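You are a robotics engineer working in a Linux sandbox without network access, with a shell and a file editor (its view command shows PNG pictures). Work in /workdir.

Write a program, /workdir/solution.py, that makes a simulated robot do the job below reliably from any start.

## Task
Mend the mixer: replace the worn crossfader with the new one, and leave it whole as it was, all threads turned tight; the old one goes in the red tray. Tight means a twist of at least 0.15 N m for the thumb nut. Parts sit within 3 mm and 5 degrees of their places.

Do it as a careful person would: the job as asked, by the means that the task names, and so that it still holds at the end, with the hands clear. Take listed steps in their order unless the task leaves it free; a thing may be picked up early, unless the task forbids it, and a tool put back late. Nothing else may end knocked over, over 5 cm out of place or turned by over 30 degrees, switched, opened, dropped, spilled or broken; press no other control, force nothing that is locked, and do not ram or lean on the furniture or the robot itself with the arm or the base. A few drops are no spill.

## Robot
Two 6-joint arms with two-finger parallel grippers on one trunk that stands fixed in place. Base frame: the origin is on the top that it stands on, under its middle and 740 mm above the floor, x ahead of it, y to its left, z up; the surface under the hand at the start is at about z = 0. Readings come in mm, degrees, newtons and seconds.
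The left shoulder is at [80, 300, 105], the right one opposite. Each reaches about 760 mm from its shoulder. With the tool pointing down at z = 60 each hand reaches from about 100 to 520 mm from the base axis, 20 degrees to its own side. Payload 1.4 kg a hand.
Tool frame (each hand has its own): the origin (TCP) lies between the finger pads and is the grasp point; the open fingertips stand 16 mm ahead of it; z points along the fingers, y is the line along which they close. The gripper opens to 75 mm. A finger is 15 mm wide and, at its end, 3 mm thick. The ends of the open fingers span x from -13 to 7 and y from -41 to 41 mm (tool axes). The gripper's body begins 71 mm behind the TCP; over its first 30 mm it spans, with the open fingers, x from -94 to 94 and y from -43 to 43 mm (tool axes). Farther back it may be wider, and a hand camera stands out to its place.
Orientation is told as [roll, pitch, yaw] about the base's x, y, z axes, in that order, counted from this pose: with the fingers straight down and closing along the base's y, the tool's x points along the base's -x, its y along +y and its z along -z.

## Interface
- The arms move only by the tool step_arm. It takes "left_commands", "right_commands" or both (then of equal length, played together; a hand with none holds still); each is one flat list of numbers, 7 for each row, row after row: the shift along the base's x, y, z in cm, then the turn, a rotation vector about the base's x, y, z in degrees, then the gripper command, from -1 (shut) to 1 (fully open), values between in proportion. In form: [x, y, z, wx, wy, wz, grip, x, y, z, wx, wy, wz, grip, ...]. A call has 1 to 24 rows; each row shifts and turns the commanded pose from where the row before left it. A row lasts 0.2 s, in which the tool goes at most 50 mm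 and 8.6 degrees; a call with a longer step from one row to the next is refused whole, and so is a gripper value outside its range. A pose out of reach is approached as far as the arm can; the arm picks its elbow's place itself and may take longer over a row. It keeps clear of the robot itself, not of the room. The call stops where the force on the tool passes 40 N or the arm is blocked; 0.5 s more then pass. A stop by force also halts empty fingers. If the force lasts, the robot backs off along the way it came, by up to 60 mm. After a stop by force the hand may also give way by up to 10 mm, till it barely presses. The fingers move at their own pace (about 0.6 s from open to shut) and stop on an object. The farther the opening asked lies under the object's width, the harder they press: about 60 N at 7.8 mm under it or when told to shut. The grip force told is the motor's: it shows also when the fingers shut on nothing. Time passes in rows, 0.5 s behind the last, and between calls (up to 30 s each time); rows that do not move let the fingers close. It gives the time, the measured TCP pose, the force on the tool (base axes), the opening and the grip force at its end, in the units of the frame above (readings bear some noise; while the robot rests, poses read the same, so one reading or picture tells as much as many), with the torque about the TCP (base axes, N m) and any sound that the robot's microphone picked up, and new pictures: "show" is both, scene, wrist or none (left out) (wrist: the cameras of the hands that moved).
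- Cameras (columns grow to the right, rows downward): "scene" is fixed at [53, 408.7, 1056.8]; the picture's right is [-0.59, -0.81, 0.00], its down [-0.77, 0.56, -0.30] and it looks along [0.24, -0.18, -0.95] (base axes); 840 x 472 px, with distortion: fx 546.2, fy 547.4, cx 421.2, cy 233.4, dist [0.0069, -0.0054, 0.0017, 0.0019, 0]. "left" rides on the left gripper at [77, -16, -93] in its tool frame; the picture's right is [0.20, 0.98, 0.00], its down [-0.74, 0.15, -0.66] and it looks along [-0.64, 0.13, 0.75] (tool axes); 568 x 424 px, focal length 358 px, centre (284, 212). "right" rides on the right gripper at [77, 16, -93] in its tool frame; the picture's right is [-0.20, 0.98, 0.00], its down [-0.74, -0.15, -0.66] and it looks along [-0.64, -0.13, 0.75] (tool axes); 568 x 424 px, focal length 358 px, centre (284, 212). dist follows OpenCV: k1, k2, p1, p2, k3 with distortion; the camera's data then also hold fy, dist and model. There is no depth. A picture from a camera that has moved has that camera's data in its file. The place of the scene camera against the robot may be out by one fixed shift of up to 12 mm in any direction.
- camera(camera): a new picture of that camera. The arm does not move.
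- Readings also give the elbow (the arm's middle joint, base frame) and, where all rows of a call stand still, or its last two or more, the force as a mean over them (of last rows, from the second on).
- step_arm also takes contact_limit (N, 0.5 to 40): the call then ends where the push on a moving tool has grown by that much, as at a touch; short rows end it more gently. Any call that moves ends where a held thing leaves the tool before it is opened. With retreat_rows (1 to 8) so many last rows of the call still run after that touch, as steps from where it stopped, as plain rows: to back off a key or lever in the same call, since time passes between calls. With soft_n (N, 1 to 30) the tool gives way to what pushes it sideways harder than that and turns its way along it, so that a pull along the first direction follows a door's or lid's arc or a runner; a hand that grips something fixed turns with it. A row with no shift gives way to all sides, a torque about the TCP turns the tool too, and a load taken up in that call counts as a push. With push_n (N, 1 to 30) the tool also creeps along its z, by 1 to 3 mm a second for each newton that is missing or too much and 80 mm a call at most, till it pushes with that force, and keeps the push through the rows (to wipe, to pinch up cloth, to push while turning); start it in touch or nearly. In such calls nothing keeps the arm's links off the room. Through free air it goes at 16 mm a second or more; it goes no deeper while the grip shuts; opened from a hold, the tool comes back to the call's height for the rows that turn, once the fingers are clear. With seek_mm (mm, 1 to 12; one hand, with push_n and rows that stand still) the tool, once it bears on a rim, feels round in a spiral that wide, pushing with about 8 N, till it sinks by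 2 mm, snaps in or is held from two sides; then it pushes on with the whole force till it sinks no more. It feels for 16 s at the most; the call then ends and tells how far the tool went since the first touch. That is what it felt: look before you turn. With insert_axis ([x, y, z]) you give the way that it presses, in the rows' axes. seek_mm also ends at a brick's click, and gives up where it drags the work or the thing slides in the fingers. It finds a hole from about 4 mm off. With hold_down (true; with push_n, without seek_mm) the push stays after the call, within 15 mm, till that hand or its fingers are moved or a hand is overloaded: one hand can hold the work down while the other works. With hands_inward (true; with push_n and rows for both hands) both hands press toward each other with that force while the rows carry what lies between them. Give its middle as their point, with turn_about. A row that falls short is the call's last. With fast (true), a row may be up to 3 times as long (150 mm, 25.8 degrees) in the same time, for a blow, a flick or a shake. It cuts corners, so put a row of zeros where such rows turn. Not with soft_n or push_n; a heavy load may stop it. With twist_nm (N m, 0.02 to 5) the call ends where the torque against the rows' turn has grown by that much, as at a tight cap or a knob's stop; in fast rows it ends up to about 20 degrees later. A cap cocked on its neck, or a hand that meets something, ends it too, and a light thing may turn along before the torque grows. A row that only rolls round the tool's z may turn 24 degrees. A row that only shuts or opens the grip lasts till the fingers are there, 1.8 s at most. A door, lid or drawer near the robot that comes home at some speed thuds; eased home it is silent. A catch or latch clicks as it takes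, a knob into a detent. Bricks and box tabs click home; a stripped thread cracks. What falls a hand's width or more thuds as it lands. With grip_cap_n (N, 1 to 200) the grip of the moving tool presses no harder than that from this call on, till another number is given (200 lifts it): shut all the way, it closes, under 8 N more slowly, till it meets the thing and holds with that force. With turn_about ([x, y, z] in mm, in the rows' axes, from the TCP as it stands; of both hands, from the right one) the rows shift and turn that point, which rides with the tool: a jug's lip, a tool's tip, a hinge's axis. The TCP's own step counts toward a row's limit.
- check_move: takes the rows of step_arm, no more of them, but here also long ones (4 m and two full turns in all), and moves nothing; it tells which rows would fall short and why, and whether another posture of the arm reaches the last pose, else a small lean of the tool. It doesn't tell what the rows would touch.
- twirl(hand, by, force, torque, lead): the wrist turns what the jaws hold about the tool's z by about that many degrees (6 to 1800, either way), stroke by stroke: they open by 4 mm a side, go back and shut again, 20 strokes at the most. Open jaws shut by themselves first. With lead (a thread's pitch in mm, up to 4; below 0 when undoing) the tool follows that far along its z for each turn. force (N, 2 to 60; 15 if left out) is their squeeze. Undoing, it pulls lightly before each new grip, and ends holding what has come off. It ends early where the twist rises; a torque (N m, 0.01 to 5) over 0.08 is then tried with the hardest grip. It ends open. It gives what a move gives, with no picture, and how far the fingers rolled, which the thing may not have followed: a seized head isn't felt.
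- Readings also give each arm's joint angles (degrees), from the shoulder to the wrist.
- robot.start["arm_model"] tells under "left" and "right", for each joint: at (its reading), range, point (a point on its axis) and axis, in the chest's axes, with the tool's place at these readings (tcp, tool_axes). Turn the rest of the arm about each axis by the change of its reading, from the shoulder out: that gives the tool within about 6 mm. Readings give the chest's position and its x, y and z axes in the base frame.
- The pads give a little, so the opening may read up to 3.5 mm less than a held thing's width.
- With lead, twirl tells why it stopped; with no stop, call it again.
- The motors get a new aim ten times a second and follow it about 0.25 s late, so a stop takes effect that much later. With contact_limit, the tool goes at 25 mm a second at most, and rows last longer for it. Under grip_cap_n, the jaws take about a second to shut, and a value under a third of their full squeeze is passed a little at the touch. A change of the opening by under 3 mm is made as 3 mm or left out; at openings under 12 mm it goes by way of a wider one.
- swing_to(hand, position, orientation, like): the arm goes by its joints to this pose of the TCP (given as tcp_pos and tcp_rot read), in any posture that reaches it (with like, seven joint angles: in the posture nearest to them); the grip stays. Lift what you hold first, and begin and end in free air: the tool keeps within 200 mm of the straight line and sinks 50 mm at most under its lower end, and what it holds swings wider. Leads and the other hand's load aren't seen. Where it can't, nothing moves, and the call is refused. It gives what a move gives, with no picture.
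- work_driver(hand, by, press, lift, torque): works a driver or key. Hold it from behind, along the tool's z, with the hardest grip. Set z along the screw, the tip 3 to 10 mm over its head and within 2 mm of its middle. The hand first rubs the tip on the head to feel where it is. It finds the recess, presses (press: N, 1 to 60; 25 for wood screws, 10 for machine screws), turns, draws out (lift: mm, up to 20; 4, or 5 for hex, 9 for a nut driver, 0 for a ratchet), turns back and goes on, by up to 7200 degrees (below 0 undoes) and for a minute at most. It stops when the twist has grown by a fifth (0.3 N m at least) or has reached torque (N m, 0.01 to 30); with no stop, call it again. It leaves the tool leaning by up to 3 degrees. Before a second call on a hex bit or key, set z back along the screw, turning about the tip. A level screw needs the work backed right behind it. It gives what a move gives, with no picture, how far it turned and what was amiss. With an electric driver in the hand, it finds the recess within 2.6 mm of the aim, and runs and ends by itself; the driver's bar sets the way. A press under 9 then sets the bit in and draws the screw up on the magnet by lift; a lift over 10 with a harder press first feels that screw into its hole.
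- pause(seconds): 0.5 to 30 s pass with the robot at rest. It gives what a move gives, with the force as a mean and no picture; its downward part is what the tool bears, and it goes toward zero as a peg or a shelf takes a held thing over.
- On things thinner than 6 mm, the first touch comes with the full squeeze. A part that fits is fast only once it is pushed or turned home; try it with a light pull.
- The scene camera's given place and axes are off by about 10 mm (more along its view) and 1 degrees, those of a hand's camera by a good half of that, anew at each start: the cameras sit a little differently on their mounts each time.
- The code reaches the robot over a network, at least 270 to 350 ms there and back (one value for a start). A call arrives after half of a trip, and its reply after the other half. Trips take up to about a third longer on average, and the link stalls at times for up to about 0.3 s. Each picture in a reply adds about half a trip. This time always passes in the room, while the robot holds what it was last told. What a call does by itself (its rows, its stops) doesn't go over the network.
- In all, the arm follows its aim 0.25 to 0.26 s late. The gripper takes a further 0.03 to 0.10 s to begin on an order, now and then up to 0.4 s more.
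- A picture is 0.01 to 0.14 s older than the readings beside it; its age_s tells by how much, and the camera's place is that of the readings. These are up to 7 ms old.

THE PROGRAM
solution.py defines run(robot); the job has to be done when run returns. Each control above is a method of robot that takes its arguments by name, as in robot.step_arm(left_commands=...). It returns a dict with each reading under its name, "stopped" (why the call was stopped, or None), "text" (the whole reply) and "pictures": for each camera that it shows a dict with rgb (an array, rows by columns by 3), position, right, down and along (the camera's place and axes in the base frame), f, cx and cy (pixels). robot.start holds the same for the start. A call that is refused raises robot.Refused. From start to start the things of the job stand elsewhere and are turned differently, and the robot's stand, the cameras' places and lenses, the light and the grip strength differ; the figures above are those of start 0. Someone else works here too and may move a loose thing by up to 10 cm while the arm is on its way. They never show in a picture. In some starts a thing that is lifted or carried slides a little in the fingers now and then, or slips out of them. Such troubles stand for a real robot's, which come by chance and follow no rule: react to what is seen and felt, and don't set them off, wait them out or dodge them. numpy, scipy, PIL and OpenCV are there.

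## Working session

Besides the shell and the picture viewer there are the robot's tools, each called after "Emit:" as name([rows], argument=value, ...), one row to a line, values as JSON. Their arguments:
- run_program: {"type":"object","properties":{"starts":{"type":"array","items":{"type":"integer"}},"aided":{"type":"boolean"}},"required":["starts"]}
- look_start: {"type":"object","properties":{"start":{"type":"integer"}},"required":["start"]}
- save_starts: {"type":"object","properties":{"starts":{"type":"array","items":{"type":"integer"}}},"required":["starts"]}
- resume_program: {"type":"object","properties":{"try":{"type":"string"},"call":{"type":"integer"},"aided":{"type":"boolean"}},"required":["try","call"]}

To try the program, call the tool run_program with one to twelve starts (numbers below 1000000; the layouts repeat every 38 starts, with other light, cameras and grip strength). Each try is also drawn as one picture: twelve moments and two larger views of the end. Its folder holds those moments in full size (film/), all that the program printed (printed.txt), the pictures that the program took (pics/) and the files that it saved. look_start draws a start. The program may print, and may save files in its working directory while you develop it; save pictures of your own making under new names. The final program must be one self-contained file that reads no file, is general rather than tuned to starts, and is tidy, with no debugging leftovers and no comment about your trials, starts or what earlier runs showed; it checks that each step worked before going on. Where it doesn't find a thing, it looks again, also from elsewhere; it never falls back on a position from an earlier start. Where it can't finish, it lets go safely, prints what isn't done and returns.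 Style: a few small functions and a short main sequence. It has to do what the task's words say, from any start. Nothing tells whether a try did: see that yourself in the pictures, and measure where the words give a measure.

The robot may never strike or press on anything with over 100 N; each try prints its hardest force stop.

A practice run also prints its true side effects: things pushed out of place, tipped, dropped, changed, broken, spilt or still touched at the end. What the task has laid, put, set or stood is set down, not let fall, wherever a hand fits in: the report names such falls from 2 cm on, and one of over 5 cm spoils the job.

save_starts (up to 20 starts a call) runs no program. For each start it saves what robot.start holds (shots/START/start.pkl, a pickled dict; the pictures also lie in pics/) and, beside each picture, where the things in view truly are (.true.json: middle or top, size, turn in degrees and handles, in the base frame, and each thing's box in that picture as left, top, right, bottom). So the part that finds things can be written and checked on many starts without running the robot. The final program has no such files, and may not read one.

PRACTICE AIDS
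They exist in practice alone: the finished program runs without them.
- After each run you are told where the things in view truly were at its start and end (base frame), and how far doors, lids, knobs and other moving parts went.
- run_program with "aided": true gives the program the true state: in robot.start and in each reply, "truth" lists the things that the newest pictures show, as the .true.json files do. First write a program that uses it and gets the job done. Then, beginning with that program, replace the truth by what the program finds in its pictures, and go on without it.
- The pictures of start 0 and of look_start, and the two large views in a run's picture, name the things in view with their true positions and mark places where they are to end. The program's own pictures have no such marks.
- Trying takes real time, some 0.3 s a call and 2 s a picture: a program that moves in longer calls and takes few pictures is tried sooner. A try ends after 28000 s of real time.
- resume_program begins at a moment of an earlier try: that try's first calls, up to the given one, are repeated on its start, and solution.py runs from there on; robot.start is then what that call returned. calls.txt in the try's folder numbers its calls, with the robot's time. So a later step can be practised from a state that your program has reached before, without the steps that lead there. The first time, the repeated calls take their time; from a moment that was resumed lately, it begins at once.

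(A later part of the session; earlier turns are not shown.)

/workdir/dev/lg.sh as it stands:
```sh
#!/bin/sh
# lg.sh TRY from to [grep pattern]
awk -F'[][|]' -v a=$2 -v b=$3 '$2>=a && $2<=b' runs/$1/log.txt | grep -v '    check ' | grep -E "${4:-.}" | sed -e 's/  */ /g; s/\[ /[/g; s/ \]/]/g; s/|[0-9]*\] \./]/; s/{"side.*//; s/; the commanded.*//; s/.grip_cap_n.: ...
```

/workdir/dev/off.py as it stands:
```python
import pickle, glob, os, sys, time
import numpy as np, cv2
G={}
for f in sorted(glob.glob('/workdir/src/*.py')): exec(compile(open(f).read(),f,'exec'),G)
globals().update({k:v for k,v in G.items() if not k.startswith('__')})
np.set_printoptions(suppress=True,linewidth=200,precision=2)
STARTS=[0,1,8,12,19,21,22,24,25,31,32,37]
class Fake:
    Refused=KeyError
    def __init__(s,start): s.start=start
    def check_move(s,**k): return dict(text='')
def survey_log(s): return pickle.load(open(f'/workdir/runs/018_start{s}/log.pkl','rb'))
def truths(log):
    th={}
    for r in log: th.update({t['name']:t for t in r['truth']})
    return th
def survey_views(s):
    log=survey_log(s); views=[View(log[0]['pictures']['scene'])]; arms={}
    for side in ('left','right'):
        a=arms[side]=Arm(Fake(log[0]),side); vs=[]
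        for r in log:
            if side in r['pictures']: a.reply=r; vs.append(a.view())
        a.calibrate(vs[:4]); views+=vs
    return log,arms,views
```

```bash
cd /workdir && W=170 sh dev/lg.sh 043_start151 300 420 'PRINT|STEP|plan|locate|inspect|feel|SINKS' | head -50; echo; W=170 sh dev/lg.sh 043_start151 625 725 | cut -c1-175 | head -120
```

```text
[307|671] PRINT Trouble: the fingers lost the left nut.
[313|676] plan left nut w23.4 lean20 to [460. -460. 0.] roll -24->70
[326|728] PRINT Trouble: the fingers lost the left nut.
[332|733] plan left nut w23.4 lean20 to [460. -460. 0.] roll -39->70
[391|1002] plan left nut w23.4 lean20 to [460. -460. 0.] roll -41->70
[394|1014] inspect left nut q=0.25 moved [-0. 0.1 -0. -0. 0. -0.]
[402|1026] locate left nut at [467.2 -457.6 9.2] up [0. -0. 1.] hd -15 truth []
[404|1026] STEP 5 unscrew right nut 
[406|1026] plan right nut w23.4 lean20 to [540. -380. 0.] roll -64->-55
[416|1072] locate mixer at [368.2 -190.5 1.8] up [0. -0.1 1.] hd 128 truth []

[625] r 1 d [0. 0. -5.] [0.1 0.3 0.] -> [453.9 -455.5 40.2] [0. -20. -33.4] gap 41.6 F [-1.6 1.2 0.3] Tz 0.06 
[626] r 1 d [0. 0. -5.] [0.1 0.3 0.1] -> [454.6 -455. 35.2] [-0.1 -19.8 -33.3] gap 41.6 F [1.7 -0.3 1.2] Tz 0.0 
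[627] r 1 d [0. 0. -5.] [0.1 0.1 0.] -> [454.1 -455.1 30.] [-0.2 -19.6 -33.3] gap 41.6 F [0.2 0.8 1.] Tz 0.01 
[628] r 1 d [0. 0. -5.] [0.1 0. 0.] -> [453.9 -456.2 25.9] [-0.1 -19.6 -33.4] gap 41.6 F [3.4 -1. 0.9] Tz -0.07 
[629] r 1 d [0. 0. -5.] [0. 0. 0.1] -> [453.6 -455.4 21.4] [-0.2 -19.6 -33.3] gap 41.6 F [0.7 -1.1 1.2] Tz 0.0 
[630] r 1 d [0. 0. -5.] [0. -0.1 0.] -> [454.3 -455.3 20.9] [-0.1 -19.7 -33.3] gap 41.6 F [0.6 -1.2 5.6] Tz 0.0 
[631] r 3 d [1.4 0. 16.7] [-0.4 -0.7 -0.2] -> [453.7 -454.7 24.5] [0. -19.6 -33.3] gap 41.6 F [2. -1.8 -1.2] Tz 0.02 
[631|1652] feel_level left nut level 2.2
[632] r 11 d [1.4 -3. 6.3] [-0.2 -0.3 -0.1] -> [456.7 -457.8 35.2] [-0.1 -20.4 -33.3] gap 41.6 F [3.2 -1.3 0.2] Tz 0.01 PIC 
[632|1655] track left nut True q=0.33 moved [-0.4 -0.6 0. 0. -0. 0.] miss [4.8 -5. -33.]
[633] r 12 d [0.2 -1.9 -12.] [0.3 0.3 -0.1] -> [456.3 -460.2 23.7] [0.1 -20. -33.6] gap 41.6 F [-0.1 0.1 0.] Tz 0.01 PIC 
[633|1659] track left nut True q=0.29 moved [1.4 0.1 0. -0. 0. 0.] miss [6.6 -2.5 -21.5]
[634] r 11 d [2. 0.5 -0.4] [-0.1 -0. 0.2] -> [458.8 -459.9 23.2] [0.1 -20. -33.5] gap 41.6 F [0.2 -0.6 -0.8] Tz 0.04 PIC 
[634|1662] track left nut True q=0.28 moved [-3.1 1.1 -0. -0. -0. 0.] miss [1. -1.7 -21.]
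[635] r 1 d [0. 0. 0.] [0. 0. 0.] -> [458.8 -459.8 23.2] [0.2 -20. -33.6] gap 22.8 F [-0.5 0.1 0.6] Tz 0.0 {cap200} 
[636] r 5 d [0.1 -0.1 45.] [0. 0. 0.] -> [456.7 -459.5 62.1] [0. -19.4 -33.6] gap 22.8 F [-1. 0.3 -1.] Tz -0.03 
[637|1665] plan left nut w23.4 lean20 to [507.5 -196.1 75.5] roll 11->-70
[639] r 24 d [45.8 261.4 82.5] [-3. 1.2 116.1] -> [508.6 -198.4 151.9] [-5.2 -19.8 84.1] gap 22.8 F [0.8 -0.2 1.3] Tz -0.05 
[640] r 9 d [1.4 1.6 1.8] [-0.7 -0.9 -0.6] -> [505.4 -197.9 149.9] [-4.7 -19.2 83.5] gap 22.8 F [-1.1 -1.3 -1.2] Tz 0.02 PIC 
[640|1674] inspect left nut q=0.01 moved [-0. -0. -0. -0. 0. -0.]
[640|1674] track left nut True q=0.62 moved [3.3 -10.2 10.4 1.8 -3.4 0.3] miss [1.8 1.2 -21.]
[641] r 12 d [-1.4 -10.8 -9.3] [2.1 -2.9 0.3] -> [504. -207.6 141.8] [-7.6 -21.6 84.9] gap 22.8 F [1.6 -0.3 0.1] Tz 0.02 PIC 
[641|1678] track left nut True q=0.63 moved [-0.5 -1.1 -0.4 -0. -0. 0.] miss [2.9 2. -20.8]
[641|1678] inspect left nut q=0.14 moved [-0.2 -2. -0.9 -0.1 0. -0.]
[642] r 12 d [1.2 -2.1 -16.6] [-0.1 -0. -0.1] -> [505.7 -210.3 126.4] [-7.8 -21.5 85.] gap 22.8 F [-1.6 0. 0.4] Tz 0.0 PIC 
[642|1682] track left nut True q=0.58 moved [-0.7 0.7 -0.2 0.1 -0.2 -0.1] miss [2.9 2. -20.8]
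[642|1682] inspect left nut q=0.19 moved [0.2 1.9 0.8 0.1 -0. 0.]
[643] r 11 d [-1.5 1.3 -1.4] [0.1 0.1 -0.3] -> [503.6 -208.9 124.5] [-7.4 -21.5 84.5] gap 22.8 F [-0.1 0.5 -0.6] Tz 0.0 PIC 
[643|1685] track left nut True q=0.56 moved [0. 0.7 -0.3 -0. -0. 0.1] miss [2.8 2. -20.8]
[643|1685] inspect left nut q=0.18 moved [0.2 2. 0.9 0.1 -0. 0.]
[644] r 11 d [0.7 0.6 0.2] [0.1 -0.4 0.2] -> [504.3 -207.7 121.5] [-7.6 -21.7 84.7] gap 22.8 F [0.6 0.1 -0.5] Tz 0.03 PIC 
[644|1689] track left nut True q=0.57 moved [-0.3 -0. 0.2 0.1 0.1 -0.] miss [2.9 2. -20.8]
[644|1689] inspect left nut q=0.11 moved [0.1 1.7 0.8 0.1 -0. 0.]
[645] r 11 d [-0.3 -0.7 3.4] [-0. -0.1 0.1] -> [504.8 -208.4 127.8] [-8.3 -21.9 85.] gap 22.8 F [0.9 0.3 -0.6] Tz 0.01 PIC 
[645|1692] track left nut True q=0.58 moved [0.3 -0.1 0.1 -0. -0.1 0.1] miss [3.1 2.1 -20.7]
[645|1692] inspect left nut q=0.14 moved [0.1 1.2 0.5 0.1 -0. 0.]
[646] r 5 d [0. 0. -8.] [0. 0. 0.] -> [504.4 -208.7 118.] [-7.9 -21.8 84.8] gap 22.8 F [3.3 0.1 1.6] Tz -0.01 
[647] r 20 d [-0. 0. 0.] [0. 0. 0.] -> [504.9 -208.4 121.9] [-8.4 -21.9 85.3] gap 22.8 F [1.1 -0.6 0.5] Tz 0.01 
[648] r 3 d [0. 0. -8.8] [0. 0. 0.] -> [503.7 -208.7 109.6] [-7.7 -21.7 85.] gap 22.8 F [1.2 0.2 0.7] Tz -0.01 
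[648|1701] SINKS left nut True [-0.1 2.6 3.9] entry-depth 6.199999999999999
[649] r 1 d [0. 0. 0.] [0. 0. 0.] -> [503.4 -208.5 109.3] [-7.8 -21.7 85.1] gap 41.9 F [2.1 1.1 0.] Tz -0.01 
[650] r 6 d [-0.3 -0.1 50.] [0. 0. 0.] -> [503. -207.9 163.9] [-8.6 -21.9 85.4] gap 41.9 F [3. 0.1 1.1] Tz 0.02 PIC 
[652|1704] plan left nut w23.4 lean20 to [509.7 -206.1 85.3] roll -40->-40
[654] r 21 d [-0.1 -2.9 8.] [3.6 1. -29.9] -> [504. -211.2 169.5] [-5.4 -24.8 54.] gap 41.9 F [-0.9 -0.3 -0.5] Tz 0.01 PIC 
[654|1711] track left nut True q=0.61 moved [-0.4 4.1 0. 0.7 0.1 0.3] miss [4.4 9. -78.]
[655] r 14 d [-9.9 -3.2 -35.4] [0.7 -0.4 0.5] -> [494. -214.9 132.4] [-5.3 -25.4 54.5] gap 41.9 F [-0.2 0.2 -0.4] Tz 0.03 PIC 
[655|1715] track left nut True q=0.57 moved [-1.5 -1.6 1.5 -0.5 0.1 -0.5] miss [12.9 11.1 -39.4]
[656] r 12 d [6.9 6.5 -18.9] [-0.4 -0.1 -0.5] -> [501.7 -209.2 114.9] [-6. -25.5 54.2] gap 41.9 F [-0.7 0.3 -0.5] Tz 0.0 PIC 
[656|1718] track left nut True q=0.40 moved [-3. -1.3 1.5 -0.7 1.1 0.4] miss [2.3 4.2 -20.4]
[657] r 11 d [-3.2 -0.2 0.1] [-0.8 1.6 0.4] -> [497.9 -208.9 114.4] [-5. -23.7 54.2] gap 41.9 F [-1.4 0. -1.7] Tz -0.02 PIC 
[657|1722] track left nut True q=0.45 moved [-1.5 -0.3 0.9 -0.2 0.8 0.2] miss [4.7 3.7 -18.9]
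[658] r 11 d [-0.6 -0.8 1.7] [-0.1 0.6 0.2] -> [496.6 -209.4 117.4] [-4.5 -23.4 54.3] gap 41.9 F [-1. -0.2 0.4] Tz 0.03 PIC 
[658|1725] track left nut True q=0.44 moved [-0.2 -0. 0.5 -0. 0.1 0.1] miss [5.8 4.2 -21.4]
[660] r 24 d [0.1 7.6 30.5] [3.4 -1.5 -75.3] -> [497.8 -202.4 145.5] [2.6 -25.4 -23.5] gap 41.9 F [3.3 0.5 1.7] Tz 0.01 
[661] r 6 d [-1.3 -1.3 -1.4] [0.1 0.9 0.4] -> [496.8 -202.7 146.4] [2.5 -25. -23.4] gap 41.9 F [0. -0.6 -0.5] Tz 0.03 PIC 
[661|1734] track left nut True q=0.59 moved [10.2 12.4 -3.5 1.6 -2. -0.3] miss [15.5 9.7 -53.9]
[662] r 12 d [1.4 12.7 -20.2] [1.6 -1.8 -0.1] -> [498.1 -190.8 125.4] [4.8 -25.8 -24.4] gap 41.9 F [1.3 0.8 -0.3] Tz -0.04 PIC 
[662|1737] track left nut True q=0.40 moved [-1.3 -0.7 0.8 -0.1 0. -0.2] miss [12.9 -2.9 -32.2]
[663] r 12 d [5.2 -1.3 -11.9] [-0.1 -0.2 -0.4] -> [501.5 -191.8 113.9] [4.7 -26. -24.7] gap 41.9 F [-1.3 -0.2 -0.7] Tz 0.0 PIC 
[663|1741] track left nut True q=0.33 moved [0.6 -0.7 -1.5 2. -1.3 -2.1] miss [9.9 -2.8 -22.2]
[664] r 11 d [1.9 -1.7 -2.] [2. -1.3 -2.1] -> [504.8 -195.3 114.8] [7.5 -26.8 -28.3] gap 41.9 F [1.4 0.1 1.9] Tz -0.01 PIC 
[664|1744] track left nut True q=0.35 moved [0.2 0.6 0.4 0.5 -0.4 0.5] miss [6.7 1.2 -22.6]
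[665] r 19 d [-7.3 -16. 5.] [-12.2 0.4 77.] -> [497.2 -209. 118.3] [-4.8 -23.6 54.2] gap 41.9 F [2.8 0.2 1.1] Tz -0.05 
[666] r 21 d [7.3 16. -5.2] [12.2 -0.4 -77.] -> [505.7 -193.9 114.4] [8.1 -26.8 -28.1] gap 0.0 F [-1.2 -1.2 -0.2] Tz -0.02 {cap25, 'twist_nm': 0.2} 
[666|1756] PRINT Trouble: the left nut is not on its stud.
[667] r 1 d [0.9 1.4 -0.2] [0.5 -0.3 0.4] -> [506.6 -193.3 114.1] [8.2 -26.8 -28.1] gap 0.0 F [-1.7 -0.8 -0.3] Tz 0.02 
[669] r 1 d [0. 0. 0.] [0. 0. 0.] -> [507.8 -192.6 114.3] [8.5 -27. -28.3] gap 41.2 F [-3.2 -1. -1.5] Tz -0.02 
[670] r 6 d [0.2 0.1 50.] [0. 0. 0.] -> [506. -193.3 161.7] [8.4 -26.8 -28.2] gap 41.2 F [-1.5 -0.6 -0.9] Tz -0.01 PIC 
[672] r 22 d [-162.9 -41.5 -10.1] [-4.4 29.3 37.7] -> [342.3 -233.6 151.6] [0. 0.6 13.2] gap 74.9 F [-0.2 0.5 -1.4] Tz 0.0 PIC 
[672|1767] find left nut LOST 1 None
[674] r 16 d [-10.5 35. -1.6] [0.2 -0.6 7.3] -> [332. -198.5 150.2] [0. 0.1 20.4] gap 74.9 F [-0.3 -0.3 -0.1] Tz -0.03 PIC 
[674|1778] find left nut LOST 1 None
[676] r 17 d [16.7 -72.6 -0.2] [0. -0.1 -14.7] -> [349.1 -270.8 149.5] [0.1 -0.1 5.9] gap 74.9 F [0.1 -0.4 0.4] Tz 0.01 PIC 
[676|1790] find left nut LOST 1 None
[678] r 18 d [-19.5 77.9 0.5] [-0.1 0.1 15.7] -> [329.7 -193.7 149.6] [-0.1 0.2 21.4] gap 74.9 F [-0.5 0.2 -1.] Tz -0.02 PIC 
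[678|1803] find left nut LOST 1 None
[680] r 18 d [19.8 -83.5 0.4] [0.1 -0.2 -16.9] -> [350.2 -276.5 150.] [0.1 -0.4 4.6] gap 74.9 F [1.1 -0.3 1.1] Tz 0.02 PIC 
[680|1815] find left nut LOST 1 None
[682] r 22 d [-202.2 57.7 -0.2] [-0.3 0.3 38.5] -> [147.1 -219.3 149.7] [-0.1 0.2 43.] gap 74.9 F [-0.7 -0.5 0.4] Tz -0.04 PIC 
[682|1828] find left nut LOST 1 None
[684] r 24 d [109.7 104.4 0.1] [0.3 0. 0.1] -> [256.5 -114.8 150.4] [0. 0.2 43.] gap 74.9 F [-0.6 -1.2 0.] Tz 0.01 PIC 
[684|1840] find left nut LOST 1 None
[686] r 24 d [-171.3 -66.9 -1.3] [0.4 -0.6 34.8] -> [85.4 -181.8 149.6] [-0.3 -0.3 78.1] gap 74.9 F [0.5 -2.3 -0.8] Tz 0.06 
[687] r 4 d [-0.5 -0.7 0.6] [-0.3 0.5 0.2] -> [85.1 -182.5 149.7] [0. -0.1 78.2] gap 74.9 F [0.4 -0.6 0.2] Tz -0.01 PIC 
[687|1853] find left nut LOST 1 None
[689] r 22 d [30.6 146.8 0.2] [-0.1 -0. -0.1] -> [116. -35. 149.6] [0. 0. 77.9] gap 74.9 F [-0.2 0.4 0.2] Tz 0.01 PIC 
[689|1864] find left nut LOST 1 None
[691] r 24 d [-102.6 -153.1 -1.] [0.8 -0.3 34.9] -> [12.8 -188.4 149.] [-0.3 -0.7 112.9] gap 74.9 F [0.7 1.8 1.9] Tz 0.02 
[692] r 6 d [-0.1 -1.4 1.] [-0.8 0.3 0.3] -> [12.9 -190. 149.] [-0.1 0.1 113.2] gap 74.9 F [0.7 -0.2 -0.8] Tz -0.03 PIC 
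[692|1878] find left nut LOST 1 None
[706] r 24 d [166.6 -95.8 0.8] [0.1 0. -106.] -> [178.7 -286. 150.3] [0. 0.1 8.] gap 74.9 F [0.2 -0.4 -1.4] Tz 0.05 
[707] r 17 d [-4.3 -50.1 0.2] [-0. 0. -24.1] -> [175.3 -335.3 151.1] [0. -0.2 -16.7] gap 74.9 F [0.1 1. 0.] Tz 0.02 PIC 
[707|1897] find left nut LOST 1 None
[709] r 21 d [143. -43.4 -0.9] [0.1 0.2 -0.3] -> [318.7 -379.1 150.2] [0.1 0. -17.1] gap 74.9 F [0.5 0.2 0.8] Tz -0.01 PIC 
[709|1909] find left nut LOST 1 None
[711] r 24 d [-184.1 -16.7 -1.6] [-1. 0.1 -35.1] -> [135.2 -395.7 148.4] [-0.2 -0.6 -51.9] gap 74.9 F [-0.1 -0.5 1.2] Tz 0.02 
[712] r 6 d [-0.3 1.5 1.] [0.9 -0.1 0.3] -> [134.3 -394. 148.7] [0.1 0.1 -51.8] gap 74.9 F [-1.1 0.6 -0.8] Tz 0.0 PIC 
[712|1923] find left nut LOST 1 None
[714] r 24 d [92.4 -118.5 1.8] [-0.1 0.1 -0.1] -> [225.9 -512.9 151.] [-0.1 0.2 -52.1] gap 74.9 F [-0.1 0.4 -1.1] Tz 0.02 PIC 
[714|1934] find left nut LOST 1 None
[716] r 24 d [-159.1 93.8 -0.9] [0.4 -0.7 -34.6] -> [67. -418.4 150.1] [0.4 0.4 -86.7] gap 74.9 F [1.1 1.7 -1.1] Tz -0.03 
[717] r 5 d [-0.5 -1. -0.9] [-0.5 0.5 -0.2] -> [66.5 -420.4 149.7] [0.1 -0.4 -87.] gap 74.9 F [-0.1 0.7 -0.7] Tz 0.0 PIC 
[717|1947] find left nut LOST 1 None
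[717|1947] PRINT Trouble: the left nut is not to be seen.
[718] r 1 d [0. 0. 0.] [0. 0. 0.] -> [66.5 -420.4 149.7] [0.1 -0.4 -87.] gap 74.9 F [0. 0. -0.6] Tz -0.03 
[720] r 2 d [0. 0. 0.] [0. 0. 0.] -> [66.5 -420.4 149.7] [0.1 -0.4 -87.] gap 74.9 F [0.2 -0.2 0.2] Tz -0.03 PIC 
[722] r 24 d [167.3 130.9 0.4] [0.4 0.1 90.5] -> [233.5 -289.8 150.6] [0.1 0.4 3.2] gap 74.9 F [1. -0.3 -0.2] Tz -0.01 
[723] r 20 d [107.6 55.3 0.2] [-0. 0. 9.5] -> [341.1 -233.9 150.2] [0. 0.3 13.2] gap 74.9 F [3.2 0.1 1.3] Tz 0.02 PIC 
[723|1964] find left nut LOST 1 None
[725] r 16 d [-9.4 35.3 -0.2] [-0. -0.3 7.3] -> [332.5 -198.5 150.1] [-0.1 -0.2 20.5] gap 74.9 F [0.7 0.2 0.5] Tz 0.01 PIC 
[725|1976] find left nut LOST 1 None
```

```bash
cd /workdir && cat dev/show.py | head -40; W=170 sh dev/lg.sh 043_start151 416 625 'PRINT|STEP|locate mixer|track (mixer|face|left nut|right nut|worn|new)|SINKS' | cut -c1-150 | head -70; python3 dev/show.py 043_start151 0.75 4 276 281 640 642 645 650 657 664
```

```text
"""show.py TRY scale cols calls... : overlays of recorded fits -> tmp/o.png"""
import sys; sys.path.insert(0,'/workdir/dev')
from off import *
def load(f):
    d=pickle.load(open(f,'rb')); rgb=cv2.imdecode(d['rgb'],1)
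    d['view']=View(dict(rgb=rgb,f=d['lens'][0],fy=d['lens'][1],cx=d['centre'][0]+.5,cy=d['centre'][1]+.5),d['camera'])
    d['shape']=Shape(*d['shape']); d['others']=[(Shape(*o),p) for o,p in d['others']]; return d
def draw(d,sc,places=None):
    v=d['view']; im=cv2.resize(np.clip(255*(v.rgb/255)**.75,0,255).astype(np.uint8),None,fx=sc,fy=sc,interpolation=cv2.INTER_CUBIC if sc>1 else cv2.INTER_AREA)
    for p,c in places or ((d['guess'],(0,120,255)),(d['place'],(255,255,0))):
        e=Edges(v,d['shape'],p,d['others'],30)
        for u in v.pixels(apply(p,e.points)): cv2.circle(im,tuple(((u+.5)*sc-.5).round().astype(int).tolist()),0 if sc<1.5 else 1,c,-1)
    return im
if __name__=='__main__':
    t,sc,cols=sys.argv[1],float(sys.argv[2]),int(sys.argv[3]); ims=[]
    for c in sys.argv[4:]:
        tt,c=c.split(':') if ':' in c else (t,c)
        n,_,tag=c.partition('_')
        for f in sorted(glob.glob(f'/workdir/runs/{tt}/fits/{int(n):04d}_{tag}*.pkl')):
            d=load(f); im=draw(d,sc); cv2.putText(im,f"{os.path.basename(f)[:-4]} q{d['q']:.2f}",(4,14),0,.5,(255,0,255),1); ims.append(im)
    ims+=[ims[0]*0]*(-len(ims)%cols)
    cv2.imwrite('/workdir/tmp/o.png',np.vstack([np.hstack(ims[i:i+cols]) for i in range(0,len(ims),cols)])[...,::-1])
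[416|1072] track right nut False q=0.24 moved [-4.2 2.8 -17.4 -0.5 -0.6 1.3] miss [4.1 -2.5 -49.2]
[416|1072] locate mixer at [368.2 -190.5 1.8] up [0. -0.1 1.] hd 128 truth []
[417|1077] track right nut True q=0.55 moved [-1.5 -0.1 -0.3 0.1 0.1 0.1] miss [9.3 -6.3 -35.2]
[418|1080] track right nut True q=0.54 moved [-0.4 -0.2 -0.2 -0.1 0. -0.] miss [5.2 -1.9 -22.7]
[419|1084] track right nut True q=0.53 moved [0. -0.4 0.3 0. -0.1 -0.1] miss [4.1 -2.9 -20.6]
[468|1275] STEP 6 lift_off face plate 
[473|1296] track face plate True q=0.72 moved [-3.2 -8.2 2.4 -0.2 0.9 -0.3] miss [65.5 -74.4 -75.6]
[474|1300] track face plate True q=0.67 moved [-0.8 -0.4 0.3 0. -0.1 0.2] miss [69.3 -65.2 -47.6]
[475|1304] track face plate True q=0.66 moved [-0.6 -0.9 -0.2 0. 0. -0.] miss [67.4 -67.8 -23.]
[495|1335] STEP 7 scrap worn crossfader 
[500|1349] track worn crossfader True q=0.57 moved [11.7 6.3 -1.4 -0.9 -1. 0.1] miss [13.8 4.8 -90.4]
[501|1353] track worn crossfader True q=0.45 moved [-2. -0.2 -0.5 0.1 -0. 0.] miss [4. -4.5 -49.4]
[502|1357] track worn crossfader True q=0.41 moved [-1.5 -0.2 -0.1 -0. 0. 0.1] miss [2. -2.4 -24.2]
[521|1388] STEP 8 press_on new crossfader 
[529|1403] track new crossfader True q=0.80 moved [0.2 0.3 -0.5 0.6 0.4 -0.2] miss [-2.9 5.4 -49.8]
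[530|1407] track new crossfader True q=0.72 moved [-0.6 0. -0.6 -0.6 -0.3 0.2] miss [-1.9 2.9 -25.8]
[531|1410] track new crossfader True q=0.72 moved [0.2 -0.1 -0.1 -0.1 -0.1 -0.] miss [-0.7 1.5 -24.6]
[538|1430] track new crossfader True q=0.48 moved [-0.2 -12.3 3.4 -0.5 0.4 -0.3] miss [2.5 -1.2 -24.5]
[539|1434] track new crossfader True q=0.50 moved [0.1 -1.1 0.4 -0. -0.1 -0.] miss [2.1 -1.6 -24.5]
[540|1437] track new crossfader True q=0.49 moved [-0.8 0.2 -0. -0.1 -0. -0.] miss [2.3 -1.5 -24.5]
[543|1446] SINKS new crossfader True [0.2 -3.2 1.4] entry-depth 1
[558|1465] STEP 9 lay_on face plate 
[565|1476] track mixer True q=0.58 moved [-6.1 9.5 -2.7 1.2 0.7 0.3] miss [3.4 -102.9 -146.1]
[566|1480] track mixer True q=0.56 moved [-1.2 -1. 0.3 0.3 -0. -0.1] miss [8.3 -111.9 -105.4]
[567|1483] track mixer True q=0.57 moved [0. 0.4 -0.1 0. 0. 0.2] miss [11.6 -108. -107.1]
[573|1499] track face plate True q=0.74 moved [-0.4 -1. -0.1 0. -0. -0.1] miss [56.6 77.3 -42.5]
[574|1502] track face plate True q=0.68 moved [-1.4 0.1 0.1 0.1 -0. 0.1] miss [58.8 75.4 -18.2]
[581|1521] track face plate True q=0.48 moved [0.6 -0.8 -0. -0.9 -0.7 -0.4] miss [65.5 -63. -25.]
[582|1525] track face plate False q=0.36 moved [-1. 1.3 -0.1 -0.3 -0.2 -0.2] miss [68.9 -64.6 -26.1]
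[583|1528] track face plate False q=0.39 moved [-0.5 0.8 0.2 0.6 0.4 0.1] miss [68.4 -65.2 -25.9]
[584|1532] track face plate True q=0.47 moved [-0.5 0.8 0. -0.1 -0.1 -0.3] miss [68.3 -65. -26.6]
[585|1535] track face plate False q=0.45 moved [-0.1 0.1 -0. 0.1 0. 0.3] miss [67.7 -64.5 -24.9]
[589|1547] SINKS face plate False [1. -1.8 12.3] entry-depth 0
[590|1550] track face plate True q=0.69 moved [-0. 0. -0. -1. -0.7 -0.2] miss [67.2 -64.6 -26.3]
[591|1554] track face plate False q=0.38 moved [-0.7 0.9 -0. 0.4 0.3 0.1] miss [66.6 -65.3 -23.]
[592|1557] track face plate False q=0.34 moved [0.1 -0.1 0.3 1.4 1. 0.5] miss [66.7 -65.3 -22.4]
[593|1561] track face plate True q=0.63 moved [0.3 -0.4 -0. -1.1 -0.9 -0.] miss [66.4 -65.5 -22.7]
[597|1573] SINKS face plate False [0.6 -0.6 13.6] entry-depth 0
[598|1576] track face plate False q=0.22 moved [-1.2 1.7 0. 1.2 0.9 0.4] miss [66.7 -65.5 -21.4]
[599|1580] track face plate False q=0.42 moved [0.9 2.7 0.4 1.9 1.5 0.4] miss [67.6 -66.7 -21.3]
[600|1583] track face plate False q=0.43 moved [0.4 0.7 0.5 2.4 1.9 0.5] miss [67.5 -66.9 -21.1]
[601|1586] track face plate False q=0.41 moved [0. 1.6 0.4 2.2 1.7 0.5] miss [67.7 -66.7 -21.3]
[605|1599] SINKS face plate False [1.8 1.6 12.4] entry-depth 0
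[606|1602] track face plate False q=0.38 moved [-1.5 2. -0. 1.1 0.8 0.4] miss [67.5 -66.5 -22.4]
[607|1605] track face plate False q=0.36 moved [-1.1 1.1 0.1 1.9 1.4 0.5] miss [67. -66.8 -21.6]
[608|1609] track face plate False q=0.27 moved [-1.8 2.3 -0.2 0.9 0.7 0.7] miss [67. -67.1 -20.9]
[609|1612] track face plate False q=0.44 moved [0.4 2.1 0.3 2.5 2.2 0.7] miss [67.3 -67.1 -21.2]
[612|1622] SINKS face plate True [-1.9 -0.6 4.3] entry-depth 0
[615|1626] STEP 10 screw_on left nut 
```

View /workdir/tmp/o.png

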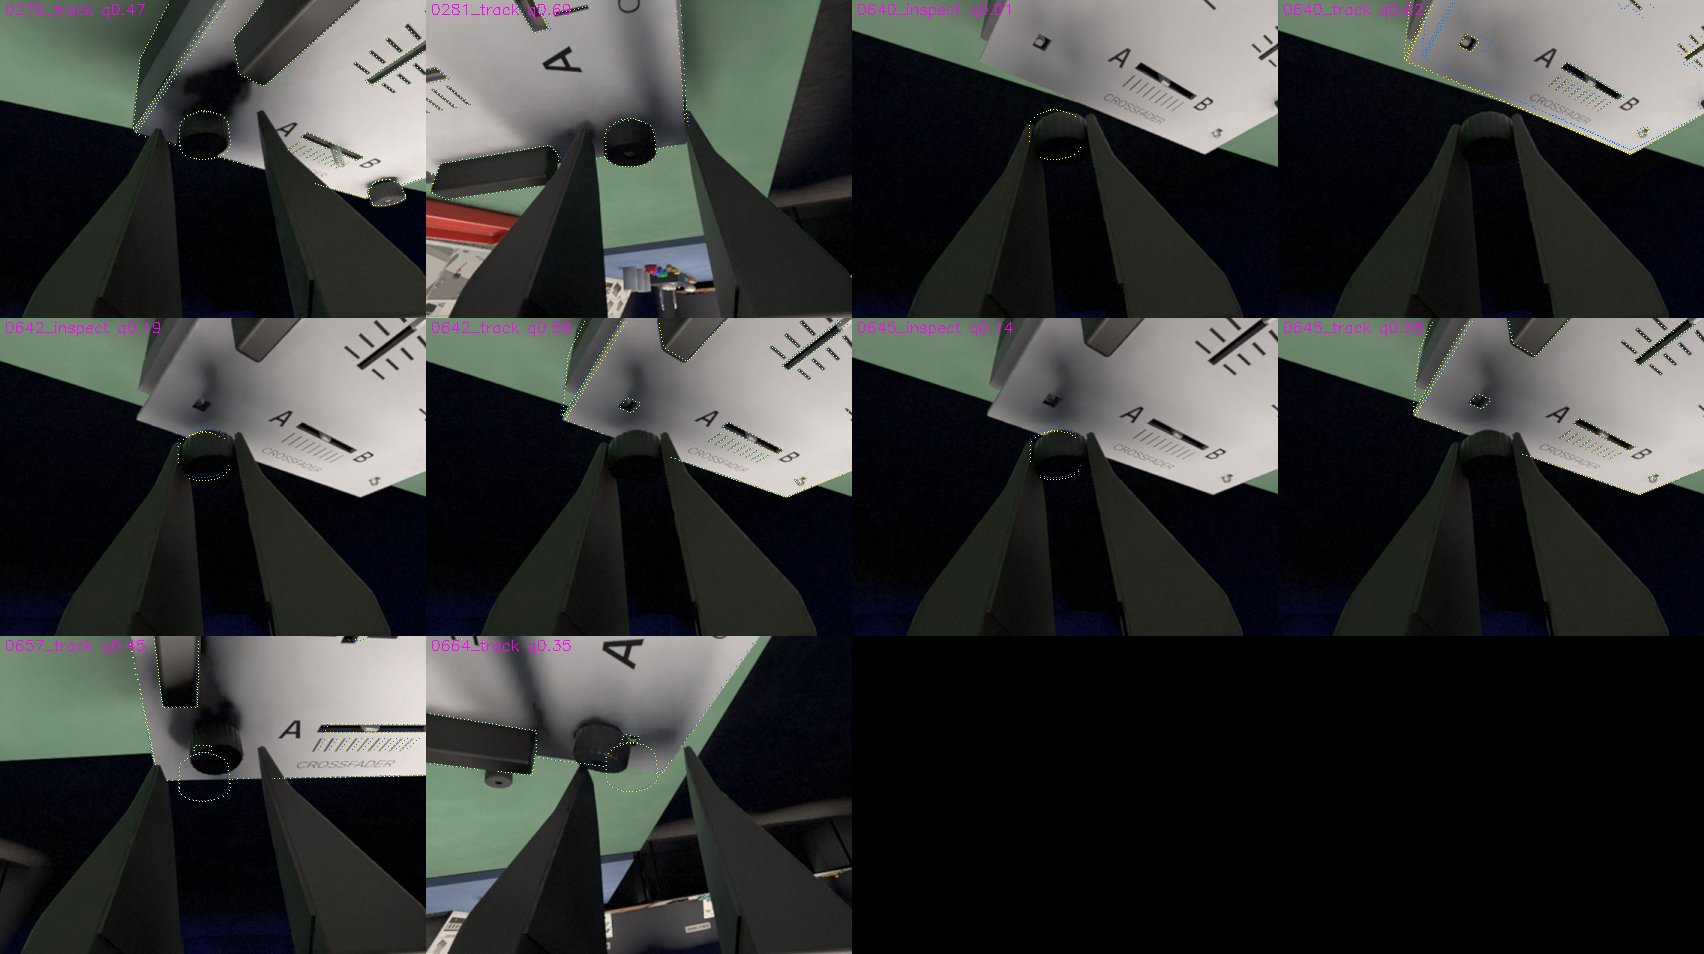

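```bash
cd /workdir && W=170 sh dev/lg.sh 043_start151 576 616 | cut -c1-165 | grep -v "^\[[0-9]*\] r 1[12] " | head -70; python3 dev/show.py 043_start151 0.75 4 567 581 585_t 590_t 593_t 609 
```

```text
[576] r 6 d [0. 0.1 55.] [0. 0. 0.] -> [157.4 -45.3 78.3] [0.7 -10.2 133.6] gap 11.6 F [0.7 -0.8 -3.9] Tz -0.01 
[577|1506] plan face plate w11.6 lean10 to [419.1 -156. 65.9] roll -62->-2
[579] r 24 d [81.2 -111.3 69.6] [-9.8 -0.9 -93.5] -> [239. -145. 151.4] [1.2 -2.4 40.8] gap 11.6 F [-1.3 -1. -3.1] Tz 0.0 
[580] r 19 d [114.9 61.8 -8.1] [7.7 -9.4 -2.5] -> [351.4 -84.6 143.] [2. -13.5 37.5] gap 11.6 F [-1.9 -1.2 -3.4] Tz 0.02 PIC 
[580|1517] inspect face plate q=0.79 moved [-2.7 3.3 -2.2 0.8 2.7 0.7]
[581|1521] track face plate True q=0.48 moved [0.6 -0.8 -0. -0.9 -0.7 -0.4] miss [65.5 -63. -25.]
[581|1521] inspect face plate q=0.65 moved [0.5 2.1 -5.6 1.3 1.8 0.9]
[582|1525] track face plate False q=0.36 moved [-1. 1.3 -0.1 -0.3 -0.2 -0.2] miss [68.9 -64.6 -26.1]
[582|1525] inspect face plate q=0.65 moved [0.5 2. -5.6 1.3 1.9 0.9]
[583|1528] track face plate False q=0.39 moved [-0.5 0.8 0.2 0.6 0.4 0.1] miss [68.4 -65.2 -25.9]
[583|1528] inspect face plate q=0.67 moved [0.5 1.9 -5.6 1.4 1.9 0.9]
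[584|1532] track face plate True q=0.47 moved [-0.5 0.8 0. -0.1 -0.1 -0.3] miss [68.3 -65. -26.6]
[584|1532] inspect face plate q=0.68 moved [-0.4 2.5 -4.9 1. 2.1 0.6]
[585|1535] track face plate False q=0.45 moved [-0.1 0.1 -0. 0.1 0. 0.3] miss [67.7 -64.5 -24.9]
[585|1535] inspect face plate q=0.67 moved [-0.3 2.5 -4.9 1. 2.1 0.6]
[586] r 5 d [0. 0. -8.] [0. 0. 0.] -> [351.6 -89.9 108.9] [-2.8 -13.6 37.2] gap 11.6 F [0.4 -1. -0.3] Tz 0.02 
[587] r 20 d [0. 0. 0.] [0. 0. 0.] -> [352.9 -90.3 109.] [-2.9 -14. 37.1] gap 11.6 F [2.3 1.6 -0.9] Tz 0.0 
[588] r 10 d [0. 0. -29.] [0. 0. 0.] -> [350.8 -90.1 101.2] [-3.7 -15.3 37.5] gap 11.6 F [-1.1 2.3 10.4] Tz -0.01 
[589] r 7 d [0. 0. 37.] [0. 0. 0.] -> [351.4 -91. 115.] [-3.4 -13.7 37.3] gap 11.6 F [-1.4 -1.1 -3.3] Tz -0.01 
[589|1547] SINKS face plate False [1. -1.8 12.3] entry-depth 0
[590|1550] track face plate True q=0.69 moved [-0. 0. -0. -1. -0.7 -0.2] miss [67.2 -64.6 -26.3]
[590|1550] inspect face plate q=0.72 moved [-1.1 2.7 -4.4 2.5 -0.8 0.5]
[591|1554] track face plate False q=0.38 moved [-0.7 0.9 -0. 0.4 0.3 0.1] miss [66.6 -65.3 -23.]
[591|1554] inspect face plate q=0.72 moved [-1.2 2.6 -4.5 2.5 -0.7 0.5]
[592|1557] track face plate False q=0.34 moved [0.1 -0.1 0.3 1.4 1. 0.5] miss [66.7 -65.3 -22.4]
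[592|1557] inspect face plate q=0.73 moved [-1.2 2.5 -4.5 2.6 -0.7 0.5]
[593|1561] track face plate True q=0.63 moved [0.3 -0.4 -0. -1.1 -0.9 -0.] miss [66.4 -65.5 -22.7]
[593|1561] inspect face plate q=0.74 moved [-1.2 2.5 -4.4 2.6 -0.7 0.5]
[594] r 5 d [0. 0. -8.] [0. 0. 0.] -> [351.1 -90.2 108.1] [-3.5 -10.2 37.] gap 11.6 F [2.7 1.8 1.2] Tz 0.0 
[595] r 20 d [-0. -0. 0.] [0. 0. 0.] -> [352.3 -90.2 107.1] [-3.6 -10.7 37.] gap 11.6 F [-0.5 0.2 -1.] Tz -0.02 
[596] r 10 d [0. 0. -29.] [0. 0. 0.] -> [351. -90.4 100.1] [-4.4 -12.4 37.3] gap 11.6 F [-0.9 1.6 10.] Tz -0.01 
[597] r 7 d [0. 0. 37.] [0. 0. 0.] -> [350.8 -91.8 113.4] [-3.9 -10.3 37.] gap 11.6 F [-0.6 -1.1 -3.5] Tz -0.02 
[597|1573] SINKS face plate False [0.6 -0.6 13.6] entry-depth 0
[598|1576] track face plate False q=0.22 moved [-1.2 1.7 0. 1.2 0.9 0.4] miss [66.7 -65.5 -21.4]
[598|1576] inspect face plate q=0.65 moved [-0.2 1.8 -5.2 5.2 -3.6 1.1]
[599|1580] track face plate False q=0.42 moved [0.9 2.7 0.4 1.9 1.5 0.4] miss [67.6 -66.7 -21.3]
[599|1580] inspect face plate q=0.65 moved [-0.4 1.5 -5.3 5.3 -3.6 1.1]
[600|1583] track face plate False q=0.43 moved [0.4 0.7 0.5 2.4 1.9 0.5] miss [67.5 -66.9 -21.1]
[600|1583] inspect face plate q=0.66 moved [-0.3 1.5 -5.4 5.3 -3.5 1.1]
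[601|1586] track face plate False q=0.41 moved [0. 1.6 0.4 2.2 1.7 0.5] miss [67.7 -66.7 -21.3]
[601|1586] inspect face plate q=0.65 moved [-0.3 1.5 -5.4 5.4 -3.5 1.2]
[602] r 5 d [0. 0. -8.] [0. 0. 0.] -> [348.3 -90.8 107.9] [-5.4 -6.3 36.7] gap 11.6 F [0.9 1.7 0.] Tz 0.0 
[603] r 20 d [-0. 0. 0.] [0. 0. 0.] -> [348.7 -89.1 106.1] [-5.5 -6.9 36.8] gap 11.6 F [-0.6 0.1 -0.9] Tz -0.01 
[604] r 10 d [0. 0. -29.] [0. 0. 0.] -> [347.4 -89.5 97.3] [-6.3 -8.6 37.] gap 11.6 F [0. 2.1 10.] Tz -0.01 
[605] r 7 d [0. 0. 37.] [0. 0. 0.] -> [348.5 -91.3 109.7] [-6.1 -6.5 36.7] gap 11.6 F [-1.1 -0.6 -3.8] Tz 0.01 
[605|1599] SINKS face plate False [1.8 1.6 12.4] entry-depth 0
[606|1602] track face plate False q=0.38 moved [-1.5 2. -0. 1.1 0.8 0.4] miss [67.5 -66.5 -22.4]
[606|1602] inspect face plate q=0.60 moved [-0.8 1.4 -5.1 8.5 -7.6 1.5]
[607|1605] track face plate False q=0.36 moved [-1.1 1.1 0.1 1.9 1.4 0.5] miss [67. -66.8 -21.6]
[607|1605] inspect face plate q=0.67 moved [-1. 1.2 -5.2 8.5 -7.6 1.4]
[608|1609] track face plate False q=0.27 moved [-1.8 2.3 -0.2 0.9 0.7 0.7] miss [67. -67.1 -20.9]
[608|1609] inspect face plate q=0.59 moved [-0.4 1.4 -5.6 8.2 -7.6 1.3]
[609|1612] track face plate False q=0.44 moved [0.4 2.1 0.3 2.5 2.2 0.7] miss [67.3 -67.1 -21.2]
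[609|1612] inspect face plate q=0.58 moved [-0.3 1.4 -5.7 8.3 -7.6 1.2]
[610] r 5 d [0. 0. -8.] [0. 0. 0.] -> [351.7 -90.4 102.1] [-5.8 -0.5 36.1] gap 11.6 F [-3.7 -1.3 -3.6] Tz 0.0 
[611] r 20 d [0. 0. 0.] [0. 0. 0.] -> [352.3 -89.2 102.3] [-5.9 -0.9 36.3] gap 11.6 F [1.1 0.4 -1.7] Tz -0.01 
[612] r 10 d [0. 0. -29.] [0. 0. 0.] -> [352.5 -90.6 89.7] [-6.5 -2.2 36.5] gap 11.6 F [1.6 2.2 7.2] Tz -0.04 
[612|1622] SINKS face plate True [-1.9 -0.6 4.3] entry-depth 0
[613] r 2 d [1.2 -1.9 8.5] [0.2 -1.8 0.3] -> [352.2 -90.7 90.5] [-6.7 -3.1 36.6] gap 11.6 F [2.7 3.4 3.6] Tz -0.04 
[614] r 1 d [0. 0. 0.] [0. 0. 0.] -> [352.5 -93.8 87.] [-7.4 -2.9 36.5] gap 29.7 F [0.3 1.2 0.1] Tz 0.01 
[615] r 6 d [-0.1 -0.1 50.] [0. 0. 0.] -> [353.2 -94.4 137.7] [-7.7 -3. 36.6] gap 29.7 F [-1.7 -0.7 -1.4] Tz -0.01 PIC 
[615|1626] STEP 10 screw_on left nut 
```

View /workdir/tmp/o.png

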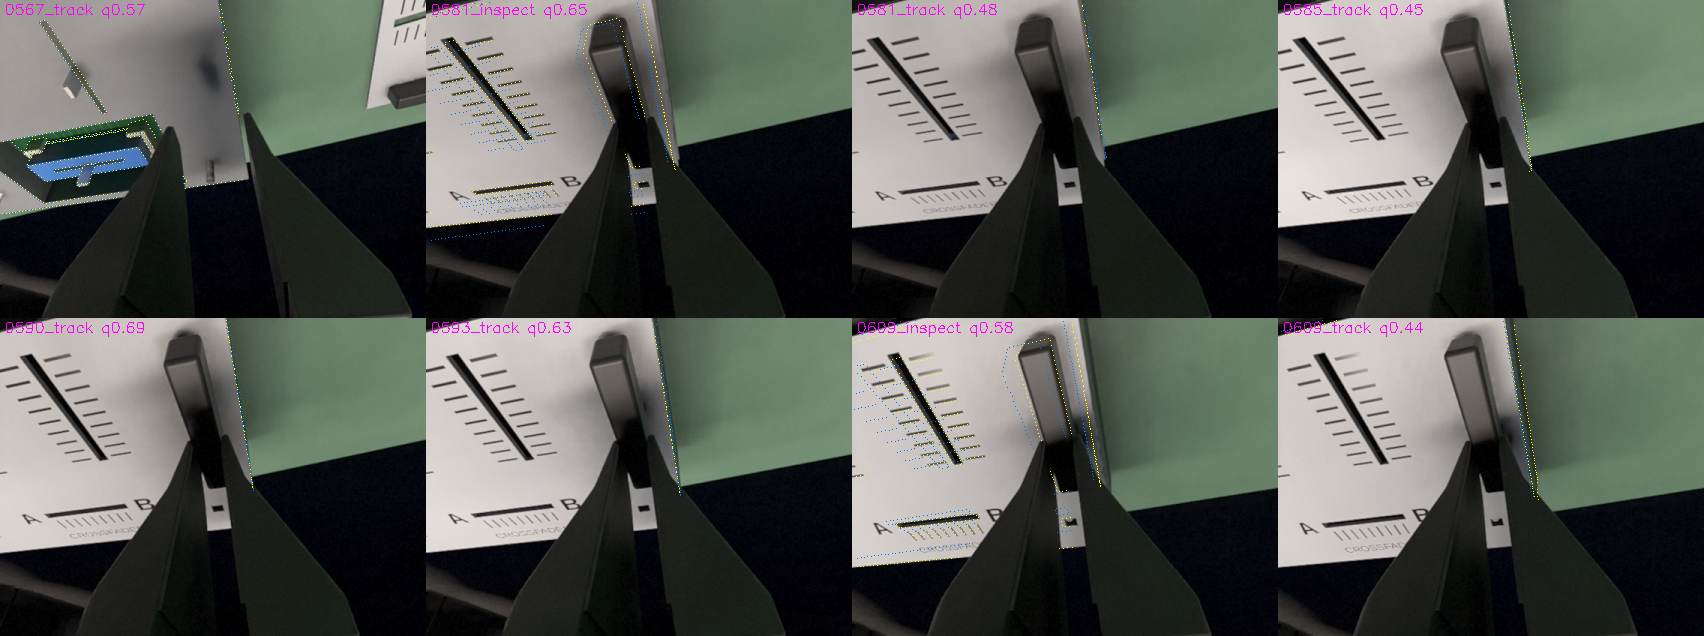

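```bash
cd /workdir && for d in runs/038_* runs/041_* runs/043_* runs/033_*; do n=$(basename $d); s=${n#*start}; echo -n "$n L$((s % 38)): "; grep -h "SINKS face plate" $d/log.txt | sed -E 's/.*SINKS face plate (True|False) \[([^]]*)\].*/\1[\2]/' | tr -s ' ' | tr '\n' ' '; echo; done
```

```text
038_start55 L17: False[-0.5 -0.8 9.3] True[-0.1 -1.2 -1.2] 
038_start56 L18: 
038_start58 L20: True[ 0.1 0.2 -1. ] 
038_start61 L23: 
038_start64 L26: 
038_start65 L27: True[ 0.2 1.1 -2.5] 
038_start66 L28: True[ 1.9 -0.6 -0.3] 
038_start67 L29: 
038_start68 L30: True[-0.1 0.3 -2.2] 
038_start71 L33: True[ 0.5 1.4 -0.5] 
038_start72 L34: False[-0.6 0.7 9. ] False[-0. -2.1 12.2] True[ 0.3 2.2 -1.7] 
038_start73 L35: True[-0.1 2.6 -2.1] 
041_start101 L25: True[-1. -0.2 0.5] 
041_start102 L26: True[-0.3 -0.9 -2.7] 
041_start105 L29: True[ 0.5 -2.3 -0.8] 
041_start107 L31: 
041_start108 L32: True[-0.9 -0. -2.3] 
041_start112 L36: True[ 0.9 0.6 -1.4] 
041_start83 L7: True[-1.4 1.8 -2.5] 
041_start86 L10: True[ 0.8 2. -0.8] 
041_start94 L18: True[-0. -0.4 -0.7] 
041_start96 L20: True[ 0. -0.1 -2. ] 
041_start97 L21: True[-0.7 0.6 -1.8] 
041_start99 L23: True[ 0.5 0.9 -0.3] 
043_start105 L29: True[ 0.5 -1.7 -0.6] 
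043_start107 L31: True[ 0.2 0. -1.3] 
043_start108 L32: True[-0.9 -0.1 -3.2] 
043_start114 L0: True[ 0.3 1.7 -1.5] 
043_start115 L1: True[ 0. -1.2 -1.8] 
043_start116 L2: True[ 1.3 1.7 -0.5] 
043_start120 L6: True[-0.3 1.3 -2.7] 
043_start122 L8: True[-0.6 -0.4 -0.8] 
043_start133 L19: True[-0.8 0.1 -1.7] 
043_start136 L22: True[-0.8 0.8 0. ] 
043_start151 L37: False[ 1. -1.8 12.3] False[ 0.6 -0.6 13.6] False[ 1.8 1.6 12.4] True[-1.9 -0.6 4.3] 
043_start99 L23: False[-1.3 -0.3 15.8] True[-0.2 1.2 -1.2] 
033_start10 L10: 
033_start11 L11: True[ 0.1 1.4 -1.9] 
033_start14 L14: True[ 1.1 0.9 -0.6] 
033_start15 L15: True[ 0.2 -0.5 -1.5] 
033_start16 L16: True[ 0.6 0.2 -1.5] 
033_start21 L21: True[-0.6 1.3 -1.6] 
033_start25 L25: 
033_start3 L3: True[ 0.5 -0.2 2.2] 
033_start4 L4: True[ 0.9 0.1 -1.7] 
033_start5 L5: True[ 0.8 0.4 -2.3] 
033_start7 L7: 
033_start9 L9: True[ 0.2 -0.2 -0.8] 
```

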